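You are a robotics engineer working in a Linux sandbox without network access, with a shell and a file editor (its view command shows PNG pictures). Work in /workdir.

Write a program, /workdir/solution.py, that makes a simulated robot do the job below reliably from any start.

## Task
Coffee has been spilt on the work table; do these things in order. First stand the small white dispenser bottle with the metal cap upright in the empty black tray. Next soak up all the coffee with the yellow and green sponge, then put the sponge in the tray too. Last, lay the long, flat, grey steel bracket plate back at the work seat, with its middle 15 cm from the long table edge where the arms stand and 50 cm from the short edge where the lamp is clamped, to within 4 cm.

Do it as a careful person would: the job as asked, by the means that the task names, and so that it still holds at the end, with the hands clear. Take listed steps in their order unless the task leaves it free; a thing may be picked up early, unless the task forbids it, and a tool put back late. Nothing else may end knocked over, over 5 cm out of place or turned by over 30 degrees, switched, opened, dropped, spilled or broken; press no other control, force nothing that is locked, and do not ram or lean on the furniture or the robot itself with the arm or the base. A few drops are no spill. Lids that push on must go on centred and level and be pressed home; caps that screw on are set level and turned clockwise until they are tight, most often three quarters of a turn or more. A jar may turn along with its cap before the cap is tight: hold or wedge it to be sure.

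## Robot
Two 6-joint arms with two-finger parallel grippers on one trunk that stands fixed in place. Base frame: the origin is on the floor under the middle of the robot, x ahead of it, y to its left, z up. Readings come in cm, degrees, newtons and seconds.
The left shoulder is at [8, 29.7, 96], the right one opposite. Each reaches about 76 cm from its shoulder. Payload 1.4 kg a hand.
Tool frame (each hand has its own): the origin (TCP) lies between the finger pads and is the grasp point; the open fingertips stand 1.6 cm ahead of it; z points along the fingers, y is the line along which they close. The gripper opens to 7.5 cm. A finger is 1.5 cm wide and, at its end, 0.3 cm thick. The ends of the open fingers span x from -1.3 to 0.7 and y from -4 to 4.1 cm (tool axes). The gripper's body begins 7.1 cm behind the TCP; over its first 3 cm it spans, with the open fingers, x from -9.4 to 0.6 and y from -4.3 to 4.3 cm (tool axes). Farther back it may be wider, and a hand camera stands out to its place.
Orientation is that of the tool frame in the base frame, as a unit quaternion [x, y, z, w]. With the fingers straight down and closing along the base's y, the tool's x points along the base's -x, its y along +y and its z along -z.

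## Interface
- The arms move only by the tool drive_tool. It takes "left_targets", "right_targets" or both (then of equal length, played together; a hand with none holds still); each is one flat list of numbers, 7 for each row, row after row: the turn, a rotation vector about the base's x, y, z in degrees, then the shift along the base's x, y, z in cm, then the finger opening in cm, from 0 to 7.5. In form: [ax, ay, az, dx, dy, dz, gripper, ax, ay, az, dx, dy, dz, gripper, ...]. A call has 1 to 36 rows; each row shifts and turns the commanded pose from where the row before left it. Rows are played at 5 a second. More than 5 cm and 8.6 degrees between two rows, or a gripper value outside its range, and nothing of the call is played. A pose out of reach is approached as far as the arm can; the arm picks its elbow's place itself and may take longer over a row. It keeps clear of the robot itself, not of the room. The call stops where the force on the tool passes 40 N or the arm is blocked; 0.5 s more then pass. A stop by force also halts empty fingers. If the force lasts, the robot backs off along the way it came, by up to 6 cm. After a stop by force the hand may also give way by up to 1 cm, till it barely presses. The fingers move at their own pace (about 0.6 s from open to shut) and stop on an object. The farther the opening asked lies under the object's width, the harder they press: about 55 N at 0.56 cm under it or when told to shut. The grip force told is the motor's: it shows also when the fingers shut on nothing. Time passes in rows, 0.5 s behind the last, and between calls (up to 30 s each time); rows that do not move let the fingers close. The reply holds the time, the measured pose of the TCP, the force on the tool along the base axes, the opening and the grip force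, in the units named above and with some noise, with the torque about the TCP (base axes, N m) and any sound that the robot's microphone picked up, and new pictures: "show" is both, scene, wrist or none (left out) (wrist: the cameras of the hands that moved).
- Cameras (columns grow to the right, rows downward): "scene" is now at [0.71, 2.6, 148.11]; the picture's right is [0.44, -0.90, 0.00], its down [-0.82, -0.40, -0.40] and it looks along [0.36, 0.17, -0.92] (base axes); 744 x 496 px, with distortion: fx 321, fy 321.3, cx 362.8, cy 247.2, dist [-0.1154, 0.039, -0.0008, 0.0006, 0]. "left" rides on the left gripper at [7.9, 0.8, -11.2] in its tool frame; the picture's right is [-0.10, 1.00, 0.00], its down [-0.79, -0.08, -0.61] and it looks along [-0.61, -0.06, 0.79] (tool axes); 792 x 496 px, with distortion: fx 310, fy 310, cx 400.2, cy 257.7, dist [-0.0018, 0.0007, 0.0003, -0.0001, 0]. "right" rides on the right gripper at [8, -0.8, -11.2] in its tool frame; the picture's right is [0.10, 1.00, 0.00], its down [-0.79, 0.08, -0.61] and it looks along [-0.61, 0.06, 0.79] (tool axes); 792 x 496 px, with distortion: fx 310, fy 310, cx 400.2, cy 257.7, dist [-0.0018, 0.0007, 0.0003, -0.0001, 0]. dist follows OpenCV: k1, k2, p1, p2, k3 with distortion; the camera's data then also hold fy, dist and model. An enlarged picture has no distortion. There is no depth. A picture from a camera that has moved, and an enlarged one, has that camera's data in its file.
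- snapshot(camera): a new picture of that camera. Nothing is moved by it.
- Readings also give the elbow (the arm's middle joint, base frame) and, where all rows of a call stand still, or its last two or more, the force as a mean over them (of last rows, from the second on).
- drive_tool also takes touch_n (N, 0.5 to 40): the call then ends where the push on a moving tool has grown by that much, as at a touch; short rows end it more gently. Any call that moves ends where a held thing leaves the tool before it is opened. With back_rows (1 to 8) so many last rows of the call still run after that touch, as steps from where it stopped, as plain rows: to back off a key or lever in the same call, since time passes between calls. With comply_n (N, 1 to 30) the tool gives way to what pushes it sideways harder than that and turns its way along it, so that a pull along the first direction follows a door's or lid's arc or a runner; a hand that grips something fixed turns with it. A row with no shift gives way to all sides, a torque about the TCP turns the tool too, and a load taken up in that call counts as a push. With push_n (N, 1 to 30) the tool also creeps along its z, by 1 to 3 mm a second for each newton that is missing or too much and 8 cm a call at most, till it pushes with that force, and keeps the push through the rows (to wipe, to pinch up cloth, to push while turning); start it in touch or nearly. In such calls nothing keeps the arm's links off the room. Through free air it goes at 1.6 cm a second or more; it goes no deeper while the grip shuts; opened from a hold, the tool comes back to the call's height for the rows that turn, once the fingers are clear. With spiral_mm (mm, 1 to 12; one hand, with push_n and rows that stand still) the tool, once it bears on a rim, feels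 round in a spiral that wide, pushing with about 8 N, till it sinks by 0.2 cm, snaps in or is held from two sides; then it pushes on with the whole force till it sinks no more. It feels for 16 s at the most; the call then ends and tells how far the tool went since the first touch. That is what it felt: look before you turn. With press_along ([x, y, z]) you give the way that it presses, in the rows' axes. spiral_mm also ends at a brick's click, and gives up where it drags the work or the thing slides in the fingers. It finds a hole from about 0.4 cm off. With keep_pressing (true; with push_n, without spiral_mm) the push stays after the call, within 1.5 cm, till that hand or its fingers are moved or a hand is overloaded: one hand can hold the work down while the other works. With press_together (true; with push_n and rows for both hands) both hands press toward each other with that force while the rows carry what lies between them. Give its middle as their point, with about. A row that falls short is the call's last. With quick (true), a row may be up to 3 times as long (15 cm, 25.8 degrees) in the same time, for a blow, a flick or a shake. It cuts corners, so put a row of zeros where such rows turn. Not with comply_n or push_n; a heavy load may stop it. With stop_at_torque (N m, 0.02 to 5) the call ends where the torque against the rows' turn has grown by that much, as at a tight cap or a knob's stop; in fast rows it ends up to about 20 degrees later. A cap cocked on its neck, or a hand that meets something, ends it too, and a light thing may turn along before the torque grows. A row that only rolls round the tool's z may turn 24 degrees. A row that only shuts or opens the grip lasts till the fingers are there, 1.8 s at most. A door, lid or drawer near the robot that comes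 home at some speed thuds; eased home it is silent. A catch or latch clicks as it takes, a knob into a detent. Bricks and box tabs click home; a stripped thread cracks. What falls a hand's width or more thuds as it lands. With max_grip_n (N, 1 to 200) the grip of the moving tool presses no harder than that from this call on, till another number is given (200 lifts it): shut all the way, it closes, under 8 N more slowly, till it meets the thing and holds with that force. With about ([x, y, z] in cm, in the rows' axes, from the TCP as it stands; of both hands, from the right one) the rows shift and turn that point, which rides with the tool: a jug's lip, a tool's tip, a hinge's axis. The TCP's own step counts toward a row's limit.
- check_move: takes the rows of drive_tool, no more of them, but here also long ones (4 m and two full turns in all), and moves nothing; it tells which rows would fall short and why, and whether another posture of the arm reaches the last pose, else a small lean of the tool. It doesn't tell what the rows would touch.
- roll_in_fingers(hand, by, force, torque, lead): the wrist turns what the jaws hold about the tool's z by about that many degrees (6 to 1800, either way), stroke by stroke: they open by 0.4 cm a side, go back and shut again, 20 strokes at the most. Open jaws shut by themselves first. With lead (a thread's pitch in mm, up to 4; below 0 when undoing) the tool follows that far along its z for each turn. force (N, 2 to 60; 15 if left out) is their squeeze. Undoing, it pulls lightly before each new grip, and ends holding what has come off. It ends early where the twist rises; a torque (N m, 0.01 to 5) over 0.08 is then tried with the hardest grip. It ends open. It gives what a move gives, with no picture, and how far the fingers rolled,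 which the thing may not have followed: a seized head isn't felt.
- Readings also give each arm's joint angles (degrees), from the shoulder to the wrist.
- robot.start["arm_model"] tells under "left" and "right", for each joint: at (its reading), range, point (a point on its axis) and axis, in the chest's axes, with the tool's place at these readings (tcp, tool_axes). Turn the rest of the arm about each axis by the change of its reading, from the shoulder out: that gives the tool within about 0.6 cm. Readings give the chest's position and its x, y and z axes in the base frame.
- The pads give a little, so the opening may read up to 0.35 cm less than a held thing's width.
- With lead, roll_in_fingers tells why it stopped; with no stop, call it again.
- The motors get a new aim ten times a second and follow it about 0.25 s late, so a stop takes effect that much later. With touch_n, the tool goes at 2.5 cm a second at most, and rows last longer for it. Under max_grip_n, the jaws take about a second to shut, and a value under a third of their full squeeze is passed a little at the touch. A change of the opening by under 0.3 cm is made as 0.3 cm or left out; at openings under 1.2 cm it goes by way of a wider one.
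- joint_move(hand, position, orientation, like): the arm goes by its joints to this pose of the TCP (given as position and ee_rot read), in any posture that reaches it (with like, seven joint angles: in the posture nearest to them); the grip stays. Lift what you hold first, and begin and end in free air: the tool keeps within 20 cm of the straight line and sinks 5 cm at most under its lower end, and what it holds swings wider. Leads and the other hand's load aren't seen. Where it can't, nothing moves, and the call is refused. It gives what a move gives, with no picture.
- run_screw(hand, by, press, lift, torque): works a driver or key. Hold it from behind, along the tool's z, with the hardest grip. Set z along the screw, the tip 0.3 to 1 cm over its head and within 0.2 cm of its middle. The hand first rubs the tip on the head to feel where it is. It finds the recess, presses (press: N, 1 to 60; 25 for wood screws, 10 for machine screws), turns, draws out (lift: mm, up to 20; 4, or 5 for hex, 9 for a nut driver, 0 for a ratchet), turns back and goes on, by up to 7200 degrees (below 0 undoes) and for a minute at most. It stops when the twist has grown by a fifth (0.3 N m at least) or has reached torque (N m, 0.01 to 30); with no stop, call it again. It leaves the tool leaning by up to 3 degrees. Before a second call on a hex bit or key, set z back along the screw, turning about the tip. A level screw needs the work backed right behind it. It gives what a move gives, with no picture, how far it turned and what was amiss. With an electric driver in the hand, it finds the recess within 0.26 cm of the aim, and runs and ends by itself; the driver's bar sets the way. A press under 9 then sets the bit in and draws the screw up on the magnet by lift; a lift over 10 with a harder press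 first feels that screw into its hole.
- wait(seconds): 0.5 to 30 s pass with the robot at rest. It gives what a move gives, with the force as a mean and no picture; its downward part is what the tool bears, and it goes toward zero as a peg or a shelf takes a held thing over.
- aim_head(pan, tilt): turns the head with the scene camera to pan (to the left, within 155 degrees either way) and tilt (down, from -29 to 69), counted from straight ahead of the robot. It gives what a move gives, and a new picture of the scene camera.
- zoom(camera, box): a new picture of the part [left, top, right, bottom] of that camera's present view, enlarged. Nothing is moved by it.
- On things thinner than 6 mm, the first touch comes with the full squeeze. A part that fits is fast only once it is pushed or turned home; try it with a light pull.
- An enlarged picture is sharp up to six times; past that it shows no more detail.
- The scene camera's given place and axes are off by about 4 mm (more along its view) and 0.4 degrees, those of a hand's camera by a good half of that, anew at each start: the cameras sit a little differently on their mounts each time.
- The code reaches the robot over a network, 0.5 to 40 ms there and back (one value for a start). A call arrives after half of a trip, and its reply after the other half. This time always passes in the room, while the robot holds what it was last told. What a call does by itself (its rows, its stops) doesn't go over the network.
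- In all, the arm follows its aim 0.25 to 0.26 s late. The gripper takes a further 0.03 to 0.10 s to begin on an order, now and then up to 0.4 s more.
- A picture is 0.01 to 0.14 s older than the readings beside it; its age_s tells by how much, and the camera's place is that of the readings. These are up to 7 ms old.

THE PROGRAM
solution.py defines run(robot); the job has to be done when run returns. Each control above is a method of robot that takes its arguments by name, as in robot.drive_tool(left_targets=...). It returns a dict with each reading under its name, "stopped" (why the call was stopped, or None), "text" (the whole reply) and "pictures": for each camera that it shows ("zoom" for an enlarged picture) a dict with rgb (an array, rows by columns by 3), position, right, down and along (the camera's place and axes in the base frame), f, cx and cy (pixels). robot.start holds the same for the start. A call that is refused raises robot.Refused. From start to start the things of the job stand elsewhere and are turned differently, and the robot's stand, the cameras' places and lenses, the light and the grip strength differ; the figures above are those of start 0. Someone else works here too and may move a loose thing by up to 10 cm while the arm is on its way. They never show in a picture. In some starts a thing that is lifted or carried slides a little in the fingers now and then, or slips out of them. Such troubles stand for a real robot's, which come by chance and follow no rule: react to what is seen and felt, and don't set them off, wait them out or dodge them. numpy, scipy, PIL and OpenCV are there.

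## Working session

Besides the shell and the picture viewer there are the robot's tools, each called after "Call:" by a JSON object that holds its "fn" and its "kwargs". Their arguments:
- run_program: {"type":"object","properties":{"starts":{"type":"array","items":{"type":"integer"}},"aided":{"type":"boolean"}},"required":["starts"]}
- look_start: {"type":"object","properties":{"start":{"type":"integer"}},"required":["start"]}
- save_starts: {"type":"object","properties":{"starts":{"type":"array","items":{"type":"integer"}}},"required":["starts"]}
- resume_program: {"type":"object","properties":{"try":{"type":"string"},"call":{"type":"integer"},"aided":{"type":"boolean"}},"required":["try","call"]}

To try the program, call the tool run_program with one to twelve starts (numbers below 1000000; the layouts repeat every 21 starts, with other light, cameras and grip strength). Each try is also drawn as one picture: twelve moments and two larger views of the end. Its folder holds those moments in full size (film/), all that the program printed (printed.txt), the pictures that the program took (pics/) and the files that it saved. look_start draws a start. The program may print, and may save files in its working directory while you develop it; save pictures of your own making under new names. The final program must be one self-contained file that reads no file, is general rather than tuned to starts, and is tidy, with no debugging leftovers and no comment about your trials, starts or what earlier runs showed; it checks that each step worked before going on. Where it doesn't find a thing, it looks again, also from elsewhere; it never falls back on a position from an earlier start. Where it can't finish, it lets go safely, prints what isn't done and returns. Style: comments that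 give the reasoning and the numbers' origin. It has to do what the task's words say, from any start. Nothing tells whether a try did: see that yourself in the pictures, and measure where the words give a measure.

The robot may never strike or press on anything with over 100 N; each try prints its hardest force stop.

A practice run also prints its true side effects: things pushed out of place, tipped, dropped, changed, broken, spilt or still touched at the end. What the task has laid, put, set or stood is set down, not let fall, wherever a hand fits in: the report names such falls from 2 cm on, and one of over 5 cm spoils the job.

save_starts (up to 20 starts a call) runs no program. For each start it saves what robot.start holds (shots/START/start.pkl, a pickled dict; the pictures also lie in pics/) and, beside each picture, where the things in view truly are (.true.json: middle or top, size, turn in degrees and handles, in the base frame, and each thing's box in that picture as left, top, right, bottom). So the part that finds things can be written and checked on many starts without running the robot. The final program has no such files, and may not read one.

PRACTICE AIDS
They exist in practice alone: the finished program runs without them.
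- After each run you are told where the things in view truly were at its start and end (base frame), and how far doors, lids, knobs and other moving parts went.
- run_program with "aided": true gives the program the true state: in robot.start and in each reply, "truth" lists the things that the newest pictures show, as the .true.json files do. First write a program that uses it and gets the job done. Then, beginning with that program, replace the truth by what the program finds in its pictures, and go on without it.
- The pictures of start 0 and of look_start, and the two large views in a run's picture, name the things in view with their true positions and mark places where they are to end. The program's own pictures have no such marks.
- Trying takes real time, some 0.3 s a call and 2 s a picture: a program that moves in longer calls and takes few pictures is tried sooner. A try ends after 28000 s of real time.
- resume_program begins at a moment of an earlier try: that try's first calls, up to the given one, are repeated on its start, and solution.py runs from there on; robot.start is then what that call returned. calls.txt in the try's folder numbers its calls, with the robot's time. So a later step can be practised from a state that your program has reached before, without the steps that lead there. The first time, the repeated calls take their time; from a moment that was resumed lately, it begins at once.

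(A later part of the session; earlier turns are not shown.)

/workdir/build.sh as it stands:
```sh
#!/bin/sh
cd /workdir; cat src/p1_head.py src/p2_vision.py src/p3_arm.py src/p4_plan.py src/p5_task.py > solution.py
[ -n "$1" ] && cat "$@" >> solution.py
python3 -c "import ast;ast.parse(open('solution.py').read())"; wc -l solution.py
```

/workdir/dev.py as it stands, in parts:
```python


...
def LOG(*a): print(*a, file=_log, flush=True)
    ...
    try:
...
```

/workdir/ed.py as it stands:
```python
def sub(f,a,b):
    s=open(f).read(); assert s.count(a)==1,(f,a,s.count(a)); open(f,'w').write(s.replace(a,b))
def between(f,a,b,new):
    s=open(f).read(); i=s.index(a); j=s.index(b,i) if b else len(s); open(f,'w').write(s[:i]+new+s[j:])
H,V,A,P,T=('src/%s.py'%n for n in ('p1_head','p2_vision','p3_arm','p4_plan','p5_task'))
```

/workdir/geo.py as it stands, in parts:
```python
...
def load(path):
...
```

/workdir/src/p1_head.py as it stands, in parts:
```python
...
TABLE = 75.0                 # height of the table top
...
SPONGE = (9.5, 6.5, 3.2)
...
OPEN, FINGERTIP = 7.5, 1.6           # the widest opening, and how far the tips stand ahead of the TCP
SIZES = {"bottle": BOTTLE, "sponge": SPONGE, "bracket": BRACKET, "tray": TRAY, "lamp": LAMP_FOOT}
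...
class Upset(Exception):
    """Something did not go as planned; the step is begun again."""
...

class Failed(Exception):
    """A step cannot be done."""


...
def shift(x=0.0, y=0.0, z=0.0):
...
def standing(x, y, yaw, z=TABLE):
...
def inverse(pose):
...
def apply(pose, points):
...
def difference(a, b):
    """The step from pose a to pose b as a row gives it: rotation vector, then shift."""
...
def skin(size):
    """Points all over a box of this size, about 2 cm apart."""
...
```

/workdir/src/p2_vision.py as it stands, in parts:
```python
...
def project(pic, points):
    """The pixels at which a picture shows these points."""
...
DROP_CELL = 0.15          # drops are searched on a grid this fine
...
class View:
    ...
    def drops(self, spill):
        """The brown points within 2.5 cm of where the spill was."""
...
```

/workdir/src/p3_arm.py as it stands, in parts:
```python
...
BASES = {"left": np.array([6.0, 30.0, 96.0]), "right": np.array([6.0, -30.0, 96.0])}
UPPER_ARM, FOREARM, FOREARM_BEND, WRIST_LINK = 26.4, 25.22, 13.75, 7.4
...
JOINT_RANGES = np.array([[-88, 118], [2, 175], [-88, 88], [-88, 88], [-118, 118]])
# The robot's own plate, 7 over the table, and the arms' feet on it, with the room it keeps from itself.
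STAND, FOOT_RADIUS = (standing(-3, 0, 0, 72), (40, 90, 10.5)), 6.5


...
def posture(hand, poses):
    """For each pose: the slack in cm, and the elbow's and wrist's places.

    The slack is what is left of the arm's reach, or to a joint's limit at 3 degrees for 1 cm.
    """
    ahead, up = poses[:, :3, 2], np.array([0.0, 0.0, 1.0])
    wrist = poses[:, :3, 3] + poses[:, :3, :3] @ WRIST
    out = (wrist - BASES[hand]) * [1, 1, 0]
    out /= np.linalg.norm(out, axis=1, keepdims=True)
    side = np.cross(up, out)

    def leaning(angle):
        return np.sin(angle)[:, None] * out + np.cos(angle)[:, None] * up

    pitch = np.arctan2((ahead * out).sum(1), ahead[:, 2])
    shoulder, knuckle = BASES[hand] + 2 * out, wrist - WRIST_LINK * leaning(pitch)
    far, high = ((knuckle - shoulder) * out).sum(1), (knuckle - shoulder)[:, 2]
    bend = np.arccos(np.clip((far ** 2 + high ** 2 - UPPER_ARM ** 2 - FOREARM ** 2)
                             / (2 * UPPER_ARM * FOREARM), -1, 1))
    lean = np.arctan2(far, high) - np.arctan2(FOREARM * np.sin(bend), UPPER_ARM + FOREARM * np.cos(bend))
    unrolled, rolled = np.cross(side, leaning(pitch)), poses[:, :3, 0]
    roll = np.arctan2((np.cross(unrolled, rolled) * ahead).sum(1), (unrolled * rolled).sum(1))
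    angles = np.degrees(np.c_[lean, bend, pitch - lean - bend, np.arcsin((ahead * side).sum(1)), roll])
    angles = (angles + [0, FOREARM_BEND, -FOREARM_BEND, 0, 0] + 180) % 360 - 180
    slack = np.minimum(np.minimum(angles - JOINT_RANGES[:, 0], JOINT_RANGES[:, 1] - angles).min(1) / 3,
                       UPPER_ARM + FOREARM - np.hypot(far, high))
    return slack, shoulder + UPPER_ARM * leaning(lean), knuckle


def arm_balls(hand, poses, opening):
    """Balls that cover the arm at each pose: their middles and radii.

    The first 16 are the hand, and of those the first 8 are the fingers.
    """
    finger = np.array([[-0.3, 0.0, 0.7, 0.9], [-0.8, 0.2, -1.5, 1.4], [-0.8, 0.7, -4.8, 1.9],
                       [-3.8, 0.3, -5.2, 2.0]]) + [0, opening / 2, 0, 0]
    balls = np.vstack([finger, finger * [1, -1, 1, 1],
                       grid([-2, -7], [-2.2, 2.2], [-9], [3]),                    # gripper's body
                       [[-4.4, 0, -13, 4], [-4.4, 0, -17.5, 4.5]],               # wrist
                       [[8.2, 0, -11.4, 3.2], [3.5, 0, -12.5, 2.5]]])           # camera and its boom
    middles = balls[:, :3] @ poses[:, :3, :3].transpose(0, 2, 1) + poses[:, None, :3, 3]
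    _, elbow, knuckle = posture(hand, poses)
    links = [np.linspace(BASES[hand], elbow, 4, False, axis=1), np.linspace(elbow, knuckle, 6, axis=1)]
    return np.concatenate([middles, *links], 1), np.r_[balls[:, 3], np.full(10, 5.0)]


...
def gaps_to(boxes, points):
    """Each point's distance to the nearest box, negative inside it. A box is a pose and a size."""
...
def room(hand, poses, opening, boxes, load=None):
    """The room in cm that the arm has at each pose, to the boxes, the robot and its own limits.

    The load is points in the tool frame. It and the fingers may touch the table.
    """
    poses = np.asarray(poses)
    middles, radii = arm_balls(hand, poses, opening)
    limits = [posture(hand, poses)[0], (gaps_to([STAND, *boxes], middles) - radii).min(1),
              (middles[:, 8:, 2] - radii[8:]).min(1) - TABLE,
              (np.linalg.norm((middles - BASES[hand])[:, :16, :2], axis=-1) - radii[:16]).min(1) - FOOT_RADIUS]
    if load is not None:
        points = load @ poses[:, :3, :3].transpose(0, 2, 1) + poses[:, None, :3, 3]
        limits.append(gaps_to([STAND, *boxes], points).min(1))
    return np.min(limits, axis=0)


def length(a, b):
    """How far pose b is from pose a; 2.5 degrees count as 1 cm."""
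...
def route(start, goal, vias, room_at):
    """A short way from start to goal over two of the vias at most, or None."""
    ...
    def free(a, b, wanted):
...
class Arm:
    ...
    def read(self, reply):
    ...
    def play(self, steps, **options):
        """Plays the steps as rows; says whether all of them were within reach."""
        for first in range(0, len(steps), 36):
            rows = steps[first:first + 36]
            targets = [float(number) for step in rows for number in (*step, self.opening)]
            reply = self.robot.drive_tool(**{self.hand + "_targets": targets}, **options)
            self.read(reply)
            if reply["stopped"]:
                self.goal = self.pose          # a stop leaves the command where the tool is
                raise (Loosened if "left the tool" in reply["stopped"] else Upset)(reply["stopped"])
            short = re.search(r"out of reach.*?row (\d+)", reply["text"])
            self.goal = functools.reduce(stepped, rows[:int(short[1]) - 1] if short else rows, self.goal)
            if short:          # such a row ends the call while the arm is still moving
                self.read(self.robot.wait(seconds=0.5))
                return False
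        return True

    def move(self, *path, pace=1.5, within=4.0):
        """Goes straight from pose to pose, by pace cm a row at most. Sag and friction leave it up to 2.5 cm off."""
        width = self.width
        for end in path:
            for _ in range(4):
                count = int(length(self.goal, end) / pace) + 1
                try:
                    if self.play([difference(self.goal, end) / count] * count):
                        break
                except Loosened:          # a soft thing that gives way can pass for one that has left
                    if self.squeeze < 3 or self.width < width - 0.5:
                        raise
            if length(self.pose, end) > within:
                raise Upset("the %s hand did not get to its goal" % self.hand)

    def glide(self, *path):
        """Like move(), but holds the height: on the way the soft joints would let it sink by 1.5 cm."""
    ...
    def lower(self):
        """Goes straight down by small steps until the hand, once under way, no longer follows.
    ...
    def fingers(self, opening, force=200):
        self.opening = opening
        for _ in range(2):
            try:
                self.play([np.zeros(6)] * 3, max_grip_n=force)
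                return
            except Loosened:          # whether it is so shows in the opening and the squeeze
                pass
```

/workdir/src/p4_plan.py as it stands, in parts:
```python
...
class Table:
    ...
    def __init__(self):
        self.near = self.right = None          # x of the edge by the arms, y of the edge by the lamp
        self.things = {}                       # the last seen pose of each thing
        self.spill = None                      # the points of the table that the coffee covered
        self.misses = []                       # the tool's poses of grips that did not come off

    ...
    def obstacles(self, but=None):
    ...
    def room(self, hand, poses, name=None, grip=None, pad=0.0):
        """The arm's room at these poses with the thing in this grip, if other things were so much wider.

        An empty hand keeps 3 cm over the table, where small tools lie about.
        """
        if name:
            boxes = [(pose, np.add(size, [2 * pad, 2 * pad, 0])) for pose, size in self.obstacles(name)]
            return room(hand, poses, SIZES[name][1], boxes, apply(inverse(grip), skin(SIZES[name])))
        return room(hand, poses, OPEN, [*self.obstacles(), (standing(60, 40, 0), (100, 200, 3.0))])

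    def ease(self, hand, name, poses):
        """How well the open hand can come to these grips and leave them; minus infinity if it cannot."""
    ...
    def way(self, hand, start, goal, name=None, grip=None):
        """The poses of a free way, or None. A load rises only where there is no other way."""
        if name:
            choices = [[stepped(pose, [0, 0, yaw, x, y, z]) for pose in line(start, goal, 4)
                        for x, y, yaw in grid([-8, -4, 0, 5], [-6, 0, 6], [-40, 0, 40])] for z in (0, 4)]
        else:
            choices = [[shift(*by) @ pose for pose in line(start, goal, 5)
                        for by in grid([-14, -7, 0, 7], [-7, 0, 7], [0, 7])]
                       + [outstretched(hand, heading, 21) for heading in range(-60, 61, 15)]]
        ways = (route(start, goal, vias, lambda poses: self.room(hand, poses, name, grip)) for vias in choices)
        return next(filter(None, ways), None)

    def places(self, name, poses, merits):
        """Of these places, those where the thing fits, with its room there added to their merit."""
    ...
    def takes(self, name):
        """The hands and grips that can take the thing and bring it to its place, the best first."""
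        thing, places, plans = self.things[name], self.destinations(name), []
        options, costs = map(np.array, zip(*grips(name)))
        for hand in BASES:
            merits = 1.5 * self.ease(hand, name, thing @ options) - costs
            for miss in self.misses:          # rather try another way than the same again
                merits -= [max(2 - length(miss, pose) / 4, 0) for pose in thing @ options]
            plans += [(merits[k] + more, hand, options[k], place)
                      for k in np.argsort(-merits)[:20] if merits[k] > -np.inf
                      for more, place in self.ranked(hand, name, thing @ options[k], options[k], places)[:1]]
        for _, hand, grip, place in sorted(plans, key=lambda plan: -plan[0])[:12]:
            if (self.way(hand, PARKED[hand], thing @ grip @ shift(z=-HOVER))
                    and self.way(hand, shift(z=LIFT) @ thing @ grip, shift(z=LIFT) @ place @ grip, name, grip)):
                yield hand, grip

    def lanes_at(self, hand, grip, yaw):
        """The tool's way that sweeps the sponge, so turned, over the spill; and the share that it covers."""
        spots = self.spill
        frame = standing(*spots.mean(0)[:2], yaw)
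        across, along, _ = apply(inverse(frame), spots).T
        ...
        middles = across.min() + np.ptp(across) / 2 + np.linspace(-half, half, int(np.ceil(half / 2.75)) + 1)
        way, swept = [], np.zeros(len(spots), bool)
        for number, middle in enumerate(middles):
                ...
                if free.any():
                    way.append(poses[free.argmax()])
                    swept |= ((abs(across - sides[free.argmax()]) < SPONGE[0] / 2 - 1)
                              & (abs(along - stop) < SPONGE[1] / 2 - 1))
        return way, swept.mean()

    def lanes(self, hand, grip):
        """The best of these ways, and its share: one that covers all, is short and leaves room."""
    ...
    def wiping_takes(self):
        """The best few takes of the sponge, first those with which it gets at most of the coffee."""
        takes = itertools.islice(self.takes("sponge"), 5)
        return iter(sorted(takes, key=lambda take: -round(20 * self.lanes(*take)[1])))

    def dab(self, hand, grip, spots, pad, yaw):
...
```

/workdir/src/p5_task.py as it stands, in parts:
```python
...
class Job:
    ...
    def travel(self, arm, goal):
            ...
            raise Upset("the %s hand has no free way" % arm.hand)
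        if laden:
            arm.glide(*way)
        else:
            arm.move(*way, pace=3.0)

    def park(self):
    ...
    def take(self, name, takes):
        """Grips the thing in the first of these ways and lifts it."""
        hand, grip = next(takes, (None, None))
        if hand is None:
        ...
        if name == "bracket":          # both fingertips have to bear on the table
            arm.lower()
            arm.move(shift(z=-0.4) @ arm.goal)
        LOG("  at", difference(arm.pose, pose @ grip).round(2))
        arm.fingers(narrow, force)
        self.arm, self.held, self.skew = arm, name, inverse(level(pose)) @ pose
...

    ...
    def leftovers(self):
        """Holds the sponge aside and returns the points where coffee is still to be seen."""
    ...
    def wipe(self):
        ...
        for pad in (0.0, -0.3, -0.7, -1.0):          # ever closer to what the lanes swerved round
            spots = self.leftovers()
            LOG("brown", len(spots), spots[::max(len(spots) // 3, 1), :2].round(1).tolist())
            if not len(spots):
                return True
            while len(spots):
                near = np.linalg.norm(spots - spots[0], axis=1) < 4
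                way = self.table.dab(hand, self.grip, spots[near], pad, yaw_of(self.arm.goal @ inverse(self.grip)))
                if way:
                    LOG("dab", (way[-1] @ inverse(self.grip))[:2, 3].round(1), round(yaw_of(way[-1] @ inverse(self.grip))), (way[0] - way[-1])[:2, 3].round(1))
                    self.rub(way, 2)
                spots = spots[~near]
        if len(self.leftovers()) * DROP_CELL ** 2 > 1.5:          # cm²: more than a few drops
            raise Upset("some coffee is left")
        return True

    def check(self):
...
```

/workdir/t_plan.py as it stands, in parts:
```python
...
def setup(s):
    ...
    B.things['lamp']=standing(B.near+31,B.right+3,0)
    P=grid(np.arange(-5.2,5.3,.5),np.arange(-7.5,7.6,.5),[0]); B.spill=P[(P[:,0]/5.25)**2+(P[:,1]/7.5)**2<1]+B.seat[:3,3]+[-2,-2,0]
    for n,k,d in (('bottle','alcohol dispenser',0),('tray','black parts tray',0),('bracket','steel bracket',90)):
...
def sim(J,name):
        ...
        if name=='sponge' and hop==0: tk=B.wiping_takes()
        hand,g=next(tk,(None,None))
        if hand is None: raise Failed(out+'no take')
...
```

```bash
cd /workdir && grep -n -E "take bracket|UPSET" runs/017_start104/log.txt; awk '/take bracket/{c++} c==1' runs/017_start104/log.txt | head -60 | cut -c1-150; tail -5 runs/017_start104/printed.txt
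```

```text
471:take bracket right 35
494:UPSET stopped in row 1 (right hand): the force on the tool passed its limit at 40 N (the readings are from after the stop); the commanded pose is now the measured one
496:UPSET stopped in row 4 (right hand): the held thing left the tool; the commanded pose is now the measured one
508:take bracket left 0
take bracket right 35
    . r 5 [ 29.2 -38.6  92.5] [-0.5  0.1  0.6 -0.1 -0.   0.2] 6.19 [-1.1, -1.4, 1.4]
    . r 4 [ 32.1 -31.   89.5] [-0.2  0.4 -0.1 -0.  -0.1 -0. ] 6.19 [4.2, -2.7, 0.4]
    . r 7 [ 30.9 -15.7  84.3] [ 0.1 -0.  -0.2  0.2  0.1  0.2] 6.19 [-2.4, -2.5, 1.7]
    . r 1 [ 30.8 -15.7  84.3] [ 0.1 -0.  -0.2  0.1  0.1  0.2] 6.19 [0.4, -1.0, 2.3]
  sight -0.1 [ 3.1 -0.  -3.2  0.5  0.7  0.6]
  off 9.0 0.17
    . r 5 [ 33.  -13.8  80.8] [-0.6 -0.   0.3 -0.1 -0.1 -0. ] 6.19 [-0.9, -1.4, 1.6]
  sight -0.14 [ 0.   0.  -0.1 -0.1  0.  -0.1]
  off 4.4 0.13
    . r 4 [ 34.2 -12.6  78.2] [-0.6  0.1  0.6 -0.3 -0.2 -0.1] 6.19 [-2.7, -2.0, -0.1]
    . r 1 [ 34.7 -12.3  78.4] [ 0.1 -0.3 -0.1  0.2  0.2  0.1] 6.19 [-4.0, -3.0, 2.1]
    . r 1 [ 34.7 -12.4  78.4] [ 0.1 -0.3 -0.1  0.3  0.1  0.1] 6.19 [1.7, 0.5, 0.8]
    . r 1 [ 34.4 -12.5  78.1] [-0.   0.1 -0.  -0.1  0.  -0.1] 6.19 [1.0, -0.4, 3.0]
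  sight -0.14 [ 0.1 -0.  -0.  -0.1 -0.  -0.2]
  off 1.4 0.0
    . r 1 [ 34.5 -12.5  77.9] [ 0.1 -0.1 -0.1  0.1  0.   0.1] 6.19 [-0.5, 0.5, 2.6]
    . r 1 [ 34.4 -12.5  77.6] [ 0.   0.1  0.2 -0.  -0.1  0.1] 6.19 [0.2, 0.9, 1.9]
    . r 1 [ 34.4 -12.5  77.1] [-0.1  0.5  0.  -0.1 -0.   0.1] 6.19 [-0.5, -0.5, 2.5]
    . r 1 [ 34.4 -12.4  77. ] [ 0.1 -0.   0.  -0.1  0.   0.4] 6.19 [-5.7, -2.7, 12.6]
    . r 1 [ 34.4 -12.5  77. ] [ 0.3 -0.1 -0.1 -0.1 -0.   0.7] 6.19 [-7.6, -4.8, 17.8]
  at [-0.16  0.05  0.05  0.59  0.54 -0.01]
    . r 3 [ 34.5 -12.3  77.1] [0. 0. 0. 0. 0. 0.] 5.36 [0.9, 0.8, -1.1]
UPSET stopped in row 1 (right hand): the force on the tool passed its limit at 40 N (the readings are from after the stop); the commanded pose is now 
    . r 4 [ 33.2 -13.4  79.3] [0. 0. 0. 0. 0. 0.] 0.0 [2.5, 2.1, -0.2]
UPSET stopped in row 4 (right hand): the held thing left the tool; the commanded pose is now the measured one
    . r 3 [ 32.  -14.4  81.6] [ 0.1 -0.3 -0.3  0.2  0.1 -0. ] 0.0 [2.9, 3.7, -2.6]
    . r 7 [ 32.4 -30.1  88.3] [-0.3 -0.2  0.7 -0.2  0.3  0. ] 0.0 [-2.6, 1.5, -0.7]
    . r 4 [ 29.4 -38.   91.5] [ 0.1 -0.3  0.5 -0.2  0.2 -0.1] 0.0 [-1.8, 2.0, -1.4]
    . r 5 [ 19.5 -45.9  94.9] [ 0.2 -0.1  0.1  0.   0.2 -0.1] 0.0 [-0.4, 3.1, -3.7]
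found bracket [ 33.9 -12.9  75.4] -141
  fit tray scene 0.82
found tray [61.4 14.3 74.8] 1
  fit bottle scene 0.75
found bottle [67.6 14.8 75.8] 79
  fit sponge scene 0.91
found sponge [58.  15.  74.9] 1
Beginning the step again: stopped in row 1 (right hand): the force on the tool passed its limit at 40 N (the readings are from after the stop); the commanded pose is now the measured one
Beginning the step again: stopped in row 4 (right hand): the held thing left the tool; the commanded pose is now the measured one
The job is done.
```

```bash
cd /workdir && for d in runs/01[5-7]_*; do echo "== $d $(grep 'take bracket' $d/log.txt | head -1)"; awk '/take bracket/{c++} c>=1' $d/log.txt | grep -m1 -B5 -A1 '^  at' | cut -c1-110 | sed 's/  */ /g' | awk '{print $0}' | sed -n '2,7p' | sed 's/.*\] \([0-9.]*\) \[/w\1 [/' | tr '\n' ' '; echo; done 2>/dev/null | cut -c1-260
```

```text
== runs/015_start15 take bracket left 20
w6.16 [-0.1, 1.4, 1.6] w6.16 [-3.7, 7.3, 2.9] w6.16 [-2.5, 4.7, 2.8] w6.16 [-2.9, 4.6, 4.6]  at [-0.35 -0.14 -0.04 0.16 -0.6 0.18] w3.56 [-1.1, 2.6, 3.2] 
== runs/015_start18 take bracket left 0
w6.2 [0.6, 0.0, 1.3] w6.19 [-2.5, 4.4, 3.6] w6.2 [-1.0, 1.0, 5.1] w6.19 [-1.0, 1.6, 7.5]  at [-0.22 0.35 0.08 -0.05 0.07 0.09] w3.59 [1.1, -2.4, 7.0] 
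== runs/015_start5 take bracket right 0
w6.18 [-3.5, -1.9, 2.7] w6.18 [2.6, 1.1, 2.4] w6.18 [-1.4, -0.4, 6.2] w6.18 [-2.3, -0.7, 8.4]  at [-0.04 -0.23 0.03 -0.03 0.02 0.18] w3.6 [-1.3, -0.5, 10.2] 
== runs/015_start7 take bracket left 10
w6.2 [-0.5, 0.6, 1.6] w6.2 [-6.7, 8.2, 3.7] w6.2 [-3.0, 3.6, 4.3] w6.19 [-2.3, 3.0, 5.1]  at [-0.51 -0.02 -0.4 0.14 -0.11 0.1 ] w3.59 [-1.5, 2.7, 5.5] 
== runs/016_start48 

== runs/016_start52 take bracket left 20
w6.19 [-4.8, 7.2, -0.1] w6.19 [2.5, -4.3, 3.1] w6.19 [1.4, -3.4, 3.0] w6.19 [2.5, -3.1, 5.0]  at [ 0.58 0.18 -0.06 0.16 -0.09 -0.1 ] w3.6 [-1.6, 2.9, 3.9] 
== runs/016_start53 take bracket right 30
w6.19 [-3.2, -2.5, 2.1] w6.19 [-4.2, -1.5, 3.2] w6.19 [-5.7, -2.5, 7.7] w6.19 [-5.3, -2.9, 9.0]  at [ 0.2 -0.41 -0.1 0.87 0.3 0.12] w3.59 [-1.2, -1.0, 5.0] 
== runs/016_start54 take bracket left 0
w6.19 [-0.2, 0.8, 0.6] w6.19 [1.5, -4.1, 1.8] w6.19 [-2.5, 4.2, 1.5] w6.19 [-4.1, 6.5, 4.4]  at [ 0.49 0.31 -0. 0.02 0.28 0.04] w3.59 [3.3, -3.9, 3.0] 
== runs/016_start56 take bracket right 0
w6.19 [1.1, 0.2, 3.0] w6.19 [1.5, 0.3, 5.0] w6.19 [1.4, -0.6, 9.8] w6.19 [0.6, 0.3, 11.0]  at [ 0.15 0.25 -0.05 -0.15 -0.08 -0.42] w3.57 [1.7, 0.2, 12.9] 
== runs/016_start62 take bracket right 30
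w6.17 [-1.2, -2.6, 3.5] w6.17 [-1.3, -2.7, 3.5] w6.17 [-2.5, -3.5, 12.1] w6.17 [-3.6, -3.5, 14.9]  at [ 0.19 -0.16 0.17 0.57 0.5 0.22] w3.6 [-3.1, -2.2, 10.0] 
== runs/017_start104 take bracket right 35
w6.19 [0.2, 0.9, 1.9] w6.19 [-0.5, -0.5, 2.5] w6.19 [-5.7, -2.7, 12.6] w6.19 [-7.6, -4.8, 17.8]  at [-0.16 0.05 0.05 0.59 0.54 -0.01] w5.36 [0.9, 0.8, -1.1] 
== runs/017_start108 take bracket left 10
w6.2 [-5.3, 7.7, 1.1] w6.19 [-2.9, 4.1, 2.3] w6.19 [-5.0, 6.6, 5.0] w6.18 [-6.1, 9.2, 5.6]  at [-0.5 0.09 -0.08 0.32 -0.21 -0.26] w3.59 [-3.4, 3.9, 6.5] 
== runs/017_start110 take bracket right 0
SHORT out of reach, approached as far as the arm can: row 1 (row 1: the arm would meet the robot's body; short w6.18 [-0.4, -0.7, 1.8] SHORT out of reach, approached as far as the arm can: row 1 (row 1: the arm would meet the robot's body; short w6.18 [-1.1, -
== runs/017_start111 take bracket right 0
w6.17 [1.2, -0.3, 1.2] w6.17 [-4.2, -1.5, 2.6] w6.17 [-3.2, -0.2, 4.7] w6.17 [-4.0, -1.1, 5.7]  at [-0.19 0.15 0.18 -0.03 0. 0.29] w3.59 [-1.0, -1.3, 7.1] 
== runs/017_start112 take bracket right 0
w6.18 [-0.2, -0.2, 3.6] w6.18 [-4.3, -3.0, 1.7] w6.17 [-3.4, -2.3, 5.1] w6.17 [-4.0, -1.8, 6.0]  at [ 0.28 -0.22 -0.1 0.03 0.08 0.13] w3.58 [-2.2, -2.2, 5.8] 
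== runs/017_start116 take bracket right 30
w6.2 [-0.8, 0.8, 1.9] w6.2 [-1.4, -0.5, 1.9] w6.2 [-3.9, -1.2, 4.9] w6.2 [-2.9, -0.9, 6.3]  at [-0.24 0.05 0.14 0.51 0.2 0.29] w3.56 [-0.6, 0.5, 5.6] 
== runs/017_start117 take bracket left 0
w6.22 [-2.0, 1.5, 1.6] w6.22 [-3.3, 6.6, 1.7] w6.18 [5.1, -7.8, 2.5] w6.18 [2.6, -5.9, 3.8]  at [ 0.77 -0.14 0.12 0.08 0.15 0.09] w3.59 [0.4, -2.4, 3.7] 
== runs/017_start123 take bracket left 0
w6.22 [-2.6, 1.0, 1.4] w6.22 [-1.3, 1.4, 2.3] w6.22 [-2.1, 3.6, 4.8] w6.22 [-2.7, 4.2, 6.1]  at [-0.35 0.21 0.07 0.07 -0.04 -0.45] w3.59 [-1.6, 4.0, 6.0] 
```

```bash
cd /workdir && grep -E "^(seat|take|carry|UPSET|lanes|brown|dab|tint|  bias)" runs/017_start108/log.txt | cut -c1-160; ls runs/017_start108/pics | head -80 | tr '\n' ' '; cat mont.py geo.py
```

```text
seat [29.2 19.8]
take bottle right 30
  bias [ 0.7 -0.1]
carry bottle [47.7 -4.4 75.4] 0
take sponge left 20
  bias [0.2 1. ]
lanes 20 0.984 -105
lanes 20 0.984 -105
carry sponge [38.2 31.8 75. ] -90
tint [0.01 0.18 0.55 1.05]
brown 98 [[20.3, 18.9], [20.9, 19.8], [21.3, 19.3], [21.9, 19.8]]
dab [24.2 20.3] -135 [ 3.8 -3.2]
carry sponge [38.2 31.8 75. ] -90
tint [0.01 0.18 0.55 1.05]
brown 97 [[20.3, 18.9], [20.9, 19.8], [21.3, 19.3], [21.9, 19.9]]
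dab [24.1 20.3] -135 [ 3.8 -3.2]
carry sponge [38.2 31.8 75. ] -90
tint [0.01 0.18 0.54 1.06]
brown 98 [[20.3, 18.9], [21.0, 18.3], [21.3, 19.5], [21.9, 19.8]]
dab [24.2 20.3] -135 [ 3.8 -3.2]
carry sponge [38.2 31.8 75. ] -90
tint [0.01 0.18 0.54 1.06]
brown 98 [[20.3, 18.9], [21.0, 18.3], [21.3, 19.5], [21.9, 19.8]]
dab [24.2 20.3] -135 [ 3.8 -3.2]
carry sponge [38.2 31.8 75. ] -90
tint [0.01 0.18 0.54 1.06]
UPSET some coffee is left
carry sponge [38.2 31.8 75. ] -90
take sponge left 20
  bias [0.  0.2]
carry sponge [38.2 31.8 75. ] 120
tint [0.01 0.18 0.53 1.06]
brown 97 [[20.3, 18.9], [21.0, 18.4], [21.3, 19.6], [21.9, 19.9]]
dab [23.7 20.8] 60 [5. 0.]
carry sponge [38.2 31.8 75. ] 120
tint [0.01 0.18 0.5  1.06]
brown 97 [[20.3, 18.7], [20.9, 19.6], [21.3, 19.5], [21.9, 19.9]]
dab [23.6 20.8] 60 [5. 0.]
carry sponge [38.2 31.8 75. ] 120
tint [0.01 0.18 0.42 1.03]
brown 87 [[20.3, 18.7], [20.9, 19.3], [21.3, 19.3]]
dab [23.6 20.8] 60 [5. 0.]
carry sponge [38.2 31.8 75. ] 120
tint [0.01 0.18 0.41 1.06]
brown 84 [[20.3, 18.9], [20.9, 19.6], [21.3, 19.6]]
dab [23.6 20.9] 60 [5. 0.]
carry sponge [38.2 31.8 75. ] 120
tint [0.01 0.18 0.33 0.89]
UPSET some coffee is left
carry sponge [38.2 31.8 75. ] 120
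take sponge left 20
  bias [-0.1  0.2]
carry sponge [38.2 31.8 75. ] 120
tint [0.01 0.18 0.33 0.87]
brown 67 [[20.3, 18.9], [20.9, 19.2], [21.3, 19.3], [21.8, 20.1]]
dab [23.6 20.9] 60 [5. 0.]
carry sponge [38.2 31.8 75. ] 120
tint [0.01 0.18 0.33 0.89]
brown 65 [[20.3, 18.9], [20.9, 19.0], [21.3, 19.3], [21.8, 19.9]]
dab [23.6 20.9] 60 [5. 0.]
carry sponge [38.2 31.8 75. ] 120
tint [0.01 0.18 0.33 0.88]
brown 67 [[20.3, 18.9], [20.9, 19.0], [21.3, 19.3], [21.8, 20.1]]
dab [23.1 21.4] 75 [5. 0.]
carry sponge [38.2 31.8 75. ] 120
tint [0.01 0.18 0.29 0.83]
brown 29 [[20.3, 18.9], [20.6, 19.2], [20.9, 19.3], [21.2, 19.6]]
dab [23.8 20.2] 45 [ 3.8 -3.2]
carry sponge [38.2 31.8 75. ] 120
tint [0.01 0.18 0.29 0.82]
carry sponge [50.2  5.6 75.4] 180
take bracket left 10
  bias [0. 0.]
carry bracket [29.2 19.8 75. ] 140
000_left.json 000_left.png 000_right.json 000_right.png 000_scene.json 000_scene.png 005_scene.json 005_scene.png 011_scene.json 011_scene.png 012_zoom.json 012_zoom.png 013_zoom.json 013_zoom.png 014_zoom.json 014_zoom.png 015_zoom.json 015_zoom.png 016_zoom.json 016_zoom.png 022_zoom.json 022_zoom.png 026_zoom.json 026_zoom.png 030_zoom.json 030_zoom.png 034_zoom.json 034_zoom.png 039_zoom.json 039_zoom.png 053_zoom.json 053_zoom.png 054_zoom.json 054_zoom.png 071_zoom.json 071_zoom.png 072_zoom.json 072_zoom.png 073_zoom.json 073_zoom.png 074_zoom.json 074_zoom.png 076_zoom.json 076_zoom.png 077_zoom.json 077_zoom.png 078_zoom.json 078_zoom.png 079_zoom.json 079_zoom.png 083_zoom.json 083_zoom.png 085_zoom.json 085_zoom.png 090_zoom.json 090_zoom.png 092_zoom.json 092_zoom.png 094_zoom.json 094_zoom.png 1004_zoom.json 1004_zoom.png 1024_zoom.json 1024_zoom.png 1025_zoom.json 1025_zoom.png 1026_zoom.json 1026_zoom.png 1027_zoom.json 1027_zoom.png 1031_zoom.json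 1031_zoom.png 1033_zoom.json 1033_zoom.png 1038_zoom.json 1038_zoom.png 1041_zoom.json 1041_zoom.png 1043_zoom.json 1043_zoom.png import cv2,sys,glob,numpy as np
def mont(fs,out='v/a.png',cols=2,w=744,h=496):
    ims=[]
    for f in fs:
        im=cv2.resize(cv2.imread(f) if isinstance(f,str) else f,(w,h),interpolation=cv2.INTER_AREA)
        if isinstance(f,str): cv2.putText(im,f.split('/')[-1][:-4],(5,18),0,.6,(0,255,255),1)
        ims.append(im)
    while len(ims)%cols: ims.append(np.zeros_like(ims[0]))
    cv2.imwrite(out,np.vstack([np.hstack(ims[i:i+cols]) for i in range(0,len(ims),cols)]))
if __name__=='__main__':
    run=glob.glob(f'runs/{sys.argv[1]}_*')[0]; cols=int(sys.argv[2]); w=int(sys.argv[3])
    fs=[sorted(glob.glob(f'{run}/pics/{a}*.png'))[0] for a in sys.argv[4:]]
    mont(fs,cols=cols,w=w,h=w*2//3)
import numpy as np, cv2, json, pickle
def load(path):
    p=json.load(open(path[:-4]+'.json')); p={k:(np.array(v,float) if isinstance(v,list) else v) for k,v in p.items()}
    p['rgb']=cv2.imread(path)[:,:,::-1].copy(); return p
def ray(p,u,v):
    K=np.array([[p['f'],0,p['cx']],[0,p.get('fy',p['f']),p['cy']],[0,0,1.]])
    x,y=cv2.undistortPointsIter(np.array([[[u,v]]],float),K,np.array(p.get('dist',np.zeros(5)),float),None,None,(3,50,1e-9))[0,0]
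    return x*p['right']+y*p['down']+p['along']
def hit(p,u,v,val,ax=2):
    d=ray(p,u,v); return p['position']+d*(val-p['position'][ax])/d[ax]
def tri(obs):
    A=np.zeros((3,3));b=np.zeros(3)
    for p,u,v in obs:
        d=ray(p,u,v); d/=np.linalg.norm(d); M=np.eye(3)-np.outer(d,d); A+=M;b+=M@p['position']
    return np.linalg.solve(A,b)
def truth(s):
    T={}
    for c in ['scene','left','right']:
        for t in json.load(open(f'shots/{s}/pics/000_{c}.true.json'))['things']: T[t['name']]=t
    return T
```

```bash
cd /workdir && python3 - <<'E'
import glob,json,re,numpy as np,cv2
from geo import *
import importlib.util,sys
exec(''.join(open(f'src/{f}.py').read() for f in ('p1_head','p2_vision')))
fs=sorted(glob.glob('runs/017_start108/pics/*_zoom.png'),key=lambda f:int(re.findall(r'(\d+)_zoom',f)[0]))
out=[]
for f in fs:
    p=load(f)
    if p['position'][2]<140: continue
    n=int(re.findall(r'(\d+)_zoom',f)[0])
    uv=project(p,[[27,18,75]])[0]; 
    if n==12 or (p['f']>1500 and 200<uv[0]<550 and 100<uv[1]<400): out.append((n,f))
print([n for n,_ in out])
ims=[]
for n,f in [out[0],out[1],out[5],out[-1]]:
    p=load(f); X,Y=np.meshgrid(np.arange(40,12,-0.07),np.arange(32,4,-0.07),indexing='ij')
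    uv=project(p,np.dstack([X,Y,np.full(X.shape,75.)])).astype(np.float32)
    ims.append(cv2.remap(p['rgb'][:,:,::-1],uv[...,0],uv[...,1],1))
cv2.imwrite('v/a.png',np.hstack(ims))
E
```

```text
[12, 241, 339, 435, 531, 626, 677, 759, 841, 923, 1004, 1060, 1142, 1223, 1277, 1363, 1440, 1446]
```

View /workdir/v/a.png

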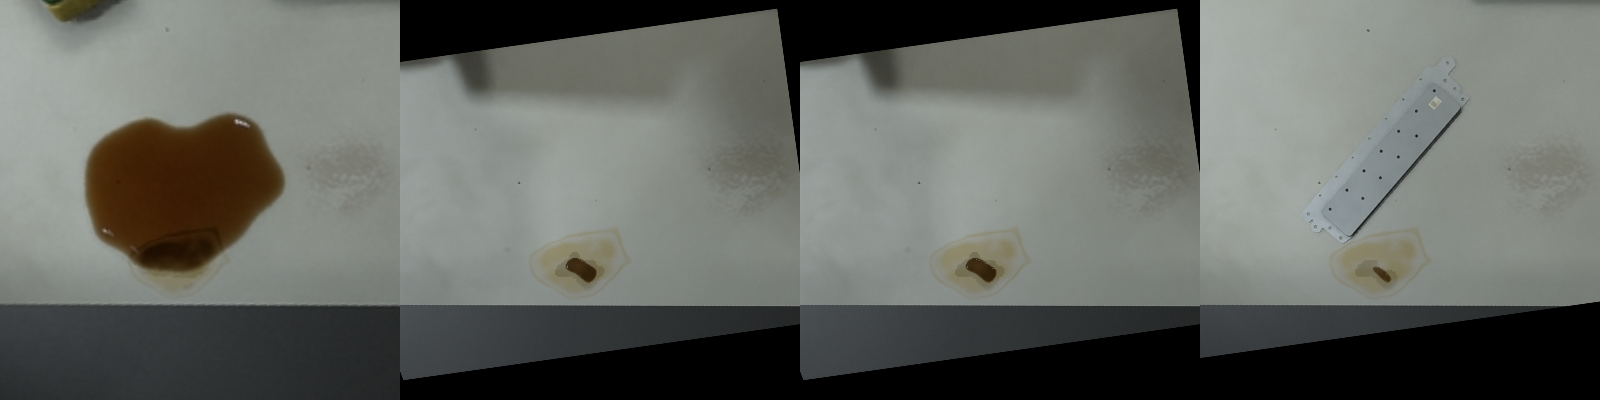

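```bash
cd /workdir && cat > fit2.py <<'E'
from fit_self import *
from scipy import optimize
M=np.array([S.arm_balls('left',P[None],op)[0][0][:16] for P,op,_,_ in D]); r=S.arm_balls('left',D[0][0][None],7.5)[1][:16]; hit=np.array([d[2] for d in D])
def gap(X,Z,F,mf,mc):
    m=np.r_[[mf]*8,[0]*6,mc,0]
    a=S.gaps_to([(S.standing(X-20,0,0,Z-14),(40,90,14))],M)
    b=np.linalg.norm((M-S.BASES['left'])[...,:2],axis=-1)-F
    return (np.minimum(a,b)-r+m).min(1)
for p in [(17.7,86.1,6.9,.8,2.6),(17.8,86.2,7,.9,2.6),(17.8,86.2,7,0,2.6),(18,86.4,7,1,2.6),(17.8,86.2,7,1,1),(17.8,86.2,7,1,2)]:
    g=gap(*p); print(p,np.percentile(g[hit],[0,5,25,50,75,95,100]),np.percentile(g[~hit],[0,10,50]))
g=gap(17.8,86.2,7,.9,2.6)
for k in np.argsort(-np.where(hit,g,-9))[:12]: print(round(g[k],1),np.round(D[k][3],1),D[k][1])
E
python3 fit2.py
```

```text
(17.7, 86.1, 6.9, 0.8, 2.6) [-2.9 -0.8 -0.3  0.   0.4  1.   1.7] [-1.8 -1.2 -0.3]
(17.8, 86.2, 7, 0.9, 2.6) [-2.9 -0.9 -0.4 -0.1  0.3  0.9  1.6] [-2.  -1.2 -0.4]
(17.8, 86.2, 7, 0, 2.6) [-2.9 -1.5 -1.  -0.4  0.   0.8  1.6] [-2.2 -1.8 -0.7]
(18, 86.4, 7, 1, 2.6) [-3.1 -1.1 -0.6 -0.3  0.2  0.8  1.6] [-2.2 -1.3 -0.6]
(17.8, 86.2, 7, 1, 1) [-4.  -2.5 -1.4 -0.4  0.1  0.9  1.4] [-2.  -1.8 -0.5]
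(17.8, 86.2, 7, 1, 2) [-3.  -1.5 -0.6 -0.2  0.1  0.9  1.4] [-2.  -1.1 -0.4]
1.6 [24.9 23.7 85.  -3.7 20. ] 6.2
1.4 [  23.9   31.1   78.5 -105.8   20. ] 4.0
1.3 [  26.4   24.    78.5 -127.1   10. ] 7.5
1.3 [22.9 18.7 81.  76.4 20. ] 4.0
1.2 [22.9 34.8 81.  83.4 30. ] 4.0
1.2 [  22.9   26.2   81.  -104.1   10. ] 4.0
1.1 [21.4 26.3 85.   7.6  0. ] 4.0
1.1 [ 25.4  37.8  81.  121.9   0. ] 7.5
1.0 [ 22.4  35.   81.  -45.6  20. ] 4.0
1.0 [  25.4   22.3   81.  -123.1    0. ] 7.5
1.0 [29.4 16.6 78.5 38.3 30. ] 4.0
1.0 [21.9 31.8 81.  24.   0. ] 4.0
```

```bash
cd /workdir && python3 - <<'E'
from ed import *
sub(A,'''# The robot's own plate, 7 over the table, and the arms' feet on it, with the room it keeps from itself.
STAND, FOOT_RADIUS = (standing(-3, 0, 0, 72), (40, 90, 10.5)), 6.5
''','''# The robot's own plate, 7 over the table, and the radius of the arms' feet on it.
STAND, FOOT_RADIUS = (standing(-3, 0, 0, 72), (40, 90, 10.5)), 7.0
# The robot refuses to bring a hand into this larger box, as mapped with check_move. It takes the
# hand's balls (see arm_balls) to be so much slimmer.
KEEP_OUT = (standing(-2, 0, 0, 72), (40, 90, 14.4))
SLIMMER = np.r_[np.full(8, 1.0), np.zeros(6), 2.6, 0.0]
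''')
sub(A,'''"""For each pose: the slack in cm, and the elbow's and wrist's places.''','''"""For each pose: the slack in cm, and the places of the elbow, the forearm's end and the wrist's motor.''')
sub(A,'''    return slack, shoulder + UPPER_ARM * leaning(lean), knuckle
''','''    return slack, shoulder + UPPER_ARM * leaning(lean), knuckle, wrist + 6 * leaning(pitch - np.pi / 2)
''')
sub(A,'''    _, elbow, knuckle = posture(hand, poses)
    links = [np.linspace(BASES[hand], elbow, 4, False, axis=1), np.linspace(elbow, knuckle, 6, axis=1)]
    return np.concatenate([middles, *links], 1), np.r_[balls[:, 3], np.full(10, 5.0)]
''','''    _, elbow, knuckle, motor = posture(hand, poses)
    links = [np.linspace(BASES[hand], elbow, 4, False, axis=1), np.linspace(elbow, knuckle, 6, axis=1)]
    return np.concatenate([middles, motor[:, None], *links], 1), np.r_[balls[:, 3], 4.2, np.full(10, 5.0)]
''')
sub(A,'''              (middles[:, 8:, 2] - radii[8:]).min(1) - TABLE,
''','''              (middles[:, 8:, 2] - radii[8:]).min(1) - TABLE,
              (gaps_to([KEEP_OUT], middles[:, :16]) - radii[:16] + SLIMMER).min(1),
''')
# no useless repeats of a row that falls short
sub(A,'''                count = int(length(self.goal, end) / pace) + 1
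                try:
                    if self.play([difference(self.goal, end) / count] * count):
                        break
''','''                start, count = self.goal, int(length(self.goal, end) / pace) + 1
                try:
                    if self.play([difference(start, end) / count] * count) or length(start, self.goal) < 0.01:
                        break
''')
sub(A,'''        self.opening = opening
        for _ in range(2):
            try:
                self.play([np.zeros(6)] * 3, max_grip_n=force)
                return
            except Loosened:          # whether it is so shows in the opening and the squeeze
                pass''','''        """Opens or shuts. A stop leaves the hand slack, so it may go on; the outcome shows in the readings."""
        self.opening = opening
        for _ in range(3):
            try:
                self.play([np.zeros(6)] * 3, max_grip_n=force)
                return
            except Upset:
                continue''')
sub(T,'''            arm.lower()
            arm.move(shift(z=-0.4) @ arm.goal)
''','''            arm.lower()
            if arm.force[2] < 6:
                arm.move(shift(z=-0.4) @ arm.goal)
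''')
# wider berth after a bump
sub(P,'''        self.spill = None                      # the points of the table that the coffee covered
''','''        self.spill = self.wet = None           # the points that the coffee covered, and still covers
        self.caution = 0.0                     # how much wider than known things are taken to be on a way
''')
sub(P,'''        if name:
            boxes = [(pose, np.add(size, [2 * pad, 2 * pad, 0])) for pose, size in self.obstacles(name)]
            return room(hand, poses, SIZES[name][1], boxes, apply(inverse(grip), skin(SIZES[name])))
        return room(hand, poses, OPEN, [*self.obstacles(), (standing(60, 40, 0), (100, 200, 3.0))])
''','''        boxes = [(pose, np.add(size, [2 * pad, 2 * pad, 0])) for pose, size in self.obstacles(name)]
        if name:
            return room(hand, poses, SIZES[name][1], boxes, apply(inverse(grip), skin(SIZES[name])))
        return room(hand, poses, OPEN, [*boxes, (standing(60, 40, 0), (100, 200, 3.0))])
''')
sub(P,'''        ways = (route(start, goal, vias, lambda poses: self.room(hand, poses, name, grip)) for vias in choices)
''','''        ways = (route(start, goal, vias, functools.partial(self.room, hand, name=name, grip=grip, pad=pad))
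                for pad in sorted({self.caution, 0.0}, reverse=True) for vias in choices)
''')
sub(T,'''        if laden:
            arm.glide(*way)
        else:
            arm.move(*way, pace=3.0)
''','''        try:
            arm.glide(*way) if laden else arm.move(*way, pace=3.0)
        except Blocked:
            self.table.caution += 1.0
            raise
''')
sub(H,'''class Failed(Exception):''','''class Blocked(Upset):
    """The robot has stopped because the arm met something."""


class Failed(Exception):''')
sub(A,'''raise (Loosened if "left the tool" in reply["stopped"] else Upset)(reply["stopped"])''','''raise (Loosened if "left the tool" in reply["stopped"] else Blocked)(reply["stopped"])''')
E
grep -n "spill" src/p4_plan.py src/p5_task.py
```

```text
src/p4_plan.py:40:        self.spill = self.wet = None           # the points that the coffee covered, and still covers
src/p4_plan.py:133:            poses = [pose for pose in poses if np.linalg.norm(self.spill - pose[:3, 3], axis=1).min() > 7]
src/p4_plan.py:168:        """The tool's way that sweeps the sponge, so turned, over the spill; and the share that it covers."""
src/p4_plan.py:169:        spots = self.spill
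src/p5_task.py:24:        self.sweeps = 0                        # how often all of the spill has been wiped over
src/p5_task.py:96:                    self.table.spill = found
src/p5_task.py:294:        view, spill = self.turn_head(), self.table.spill
src/p5_task.py:295:        cols, rows = np.int32(project(view.pic, spill)).T
src/p5_task.py:298:                    and np.linalg.norm(spill - pose[:3, 3], axis=1).min() > 8])
src/p5_task.py:299:        spots = view.drops(spill)
```

```bash
cd /workdir && python3 - <<'E'
from ed import *
sub(P,'''        """The tool's way that sweeps the sponge, so turned, over the spill; and the share that it covers."""
        spots = self.spill
''','''        """The tool's way that sweeps the sponge, so turned, over the coffee; and the share that it covers.

        A spot counts in full from 2 cm inside the sponge's rim, since that much the hand may be off.
        """
        spots = self.wet
''')
sub(P,'''        way, swept = [], np.zeros(len(spots), bool)''','''        way, swept = [], np.zeros(len(spots))''')
sub(P,'''                    swept |= ((abs(across - sides[free.argmax()]) < SPONGE[0] / 2 - 1)
                              & (abs(along - stop) < SPONGE[1] / 2 - 1))
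''','''                    inside = np.minimum(SPONGE[0] / 2 - abs(across - sides[free.argmax()]),
                                        SPONGE[1] / 2 - abs(along - stop))
                    swept = np.maximum(swept, np.minimum(inside / 2, 1))
''')
sub(P,'''        """The hands and grips that can take the thing and bring it to its place, the best first."""''','''        """The merits, hands and grips that can take the thing and bring it to its place, the best first."""''')
sub(P,'''        for _, hand, grip, place in sorted(plans''','''        for merit, hand, grip, place in sorted(plans''')
sub(P,'''                yield hand, grip
''','''                yield merit, hand, grip
''')
sub(P,'''        """The best few takes of the sponge, first those with which it gets at most of the coffee."""
        takes = itertools.islice(self.takes("sponge"), 5)
        return iter(sorted(takes, key=lambda take: -round(20 * self.lanes(*take)[1])))
''','''        """The best few takes of the sponge, ranked also by how much of the coffee they get at."""
        takes = itertools.islice(self.takes("sponge"), 6)
        return iter(sorted(takes, key=lambda take: -take[0] - 100 * self.lanes(*take[1:])[1]))
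''')
sub(T,'''        hand, grip = next(takes, (None, None))''','''        _, hand, grip = next(takes, (None, None, None))''')
sub(T,'''                    self.table.spill = found''','''                    self.table.spill = self.table.wet = found''')
s=open('t_plan.py').read()
s=s.replace("hand,g=next(tk,(None,None))","_,hand,g=next(tk,(None,None,None))").replace("B.spill=P","B.spill=B.wet=P").replace("[-2,-2,0]","[-3,-2,0]").replace("sh:.2f","sh:.3f")
open('t_plan.py','w').write(s)
E
(time python3 t_plan.py) 2>&1 | cut -c1-200
```

```text
0 bot l50 2.8/2.1/2.4 111 5s|W24,1.000 spo l20 7.2/2.5/2.5 1111 12s|bra l30 4.3/4.3/4.2 131 2s|
1 bot l45 3.5/3.2/2.4 111 5s|W24,1.000 spo l30 3.2/3.0/2.4 1311 11s|bra l10 3.0/3.7/3.9 111 0s|
2 bot r40 1.4/3.4/2.4 313 3s|W25,1.000 spo l30 3.3/3.0/2.5 1111 13s|bra r20 3.1/3.5/8.5 333 1s|
3 bot r30 1.9/2.2/2.4 333 6s|W18,1.000 spo l0 8.3/1.3/2.5 1111 11s|bra l10 2.7/3.8/6.2 111 0s|
4 bot r35 4.0/3.7/2.4 313 4s|W18,0.993 spo l20 6.5/1.6/2.9 1311 12s|bra l20 5.2/1.7/3.5 111 0s|
5 bot r35 2.6/3.9/2.4 313 6s|W20,0.985 spo l35 3.8/3.0/2.4 1111 14s|bra r0 1.9/2.9/6.2 333 1s|
6 bot r40 3.7/2.3/2.4 313 5s|W27,0.999 spo l35 3.8/3.8/4.1 1111 9s|spo r35 3.8/3.0/1.8 333 3s|bra r0 6.8/3.9/9.8 313 1s|
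7 bot r25 2.4/2.2/2.4 333 3s|W16,0.968 spo l35 3.8/2.9/2.4 1111 11s|bra r0 3.8/4.9/7.7 313 1s|
8 bot r40 5.3/2.3/2.4 313 5s|W18,0.998 spo l0 7.1/2.5/2.0 1331 13s|bra l20 4.2/2.2/3.5 111 0s|
9 bot l45 3.6/2.6/2.4 111 5s|W27,0.935 spo l20 7.2/2.4/2.4 1311 10s|bra l0 4.7/3.8/5.8 111 0s|
10 bot r35 1.5/3.3/2.4 313 4s|W23,1.000 spo l20 4.7/1.6/2.9 1311 11s|bra l30 4.3/4.3/3.6 131 2s|
11 bot r45 3.8/3.3/1.8 313 3s|W24,0.999 spo l45 1.2/1.3/2.9 1331 6s|bra r30 4.3/4.3/3.5 333 2s|
12 bot r55 1.8/2.5/2.4 313 4s|W27,1.000 spo l35 3.8/3.0/1.8 1111 12s|bra l0 1.1/7.6/7.0 111 0s|
13 bot l40 3.8/4.0/2.4 111 5s|W21,0.996 spo l30 2.9/3.0/2.4 1311 12s|bra l0 2.9/2.9/3.6 111 0s|
14 bot r50 2.8/2.1/1.8 313 4s|W27,1.000 spo l35 3.8/1.5/2.9 1111 13s|bra r0 4.6/1.9/14.2 313 1s|
15 bot l35 4.2/3.9/2.4 111 6s|W18,0.947 spo l0 8.3/1.5/2.9 1311 13s|bra l30 3.1/2.7/2.5 111 0s|
16 bot r35 4.1/2.3/2.4 313 5s|W18,1.000 spo l0 7.9/0.9/2.4 1131 11s|bra r20 2.7/3.4/11.4 333 2s|
17 bot l45 3.5/3.3/2.4 111 4s|W20,0.988 spo l0 8.3/1.5/2.9 1111 11s|bra l0 4.7/3.4/5.9 111 0s|
18 bot l35 4.2/3.9/2.4 111 6s|W27,0.926 spo l10 8.2/1.6/2.9 1311 16s|bra l0 1.8/2.2/2.9 111 0s|
19 bot r55 1.7/2.5/2.4 313 3s|W27,1.000 spo l35 3.8/3.1/1.5 1111 12s|bra l30 4.3/4.3/6.1 111 0s|
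20 bot r50 2.8/2.4/2.4 313 3s|W27,1.000 spo l35 3.8/0.9/0.8 1131 12s|bra r35 2.8/3.1/4.3 313 1s|

real	6m2.843s
user	6m0.407s
sys	0m2.085s
```

```bash
cd /workdir && python3 - <<'E'
from ed import *
sub(T,'''        self.sweeps = 0                        # how often all of the spill has been wiped over
''','''        self.sweeps = 0                        # how often all of the spill has been wiped over
        self.regripped = False                 # whether the sponge has been taken anew for what was left
''')
sub(T,'''        spots = view.drops(spill)
        return spots[gaps_to(self.table.obstacles("sponge"), spots) > 0.3]          # the bracket has a tan label
''','''        spots = view.drops(spill)
        spots = spots[gaps_to(self.table.obstacles("sponge"), spots) > 0.3]          # the bracket has a tan label
        LOG("brown", len(spots), spots[::max(len(spots) // 3, 1), :2].round(1).tolist())
        return spots
''')
sub(T,'''            LOG("brown", len(spots), spots[::max(len(spots) // 3, 1), :2].round(1).tolist())
            if not len(spots):''','''            if not len(spots):''')
sub(T,'''        if len(self.leftovers()) * DROP_CELL ** 2 > 1.5:          # cm²: more than a few drops
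            raise Upset("some coffee is left")
        return True
''','''        spots = self.leftovers()
        area = len(spots) * DROP_CELL ** 2
        if area > (1.5 if self.regripped else 0):          # cm²; a drop out of reach shall not hold up the rest
            self.table.wet, self.regripped = spots, True
            raise Upset("some coffee is left")
        if area:
            print("Not done: a drop of %.1f square cm is out of the sponge's reach." % area)
        return True
''')
E
./build.sh dev.py
```

```text
1426 solution.py
```

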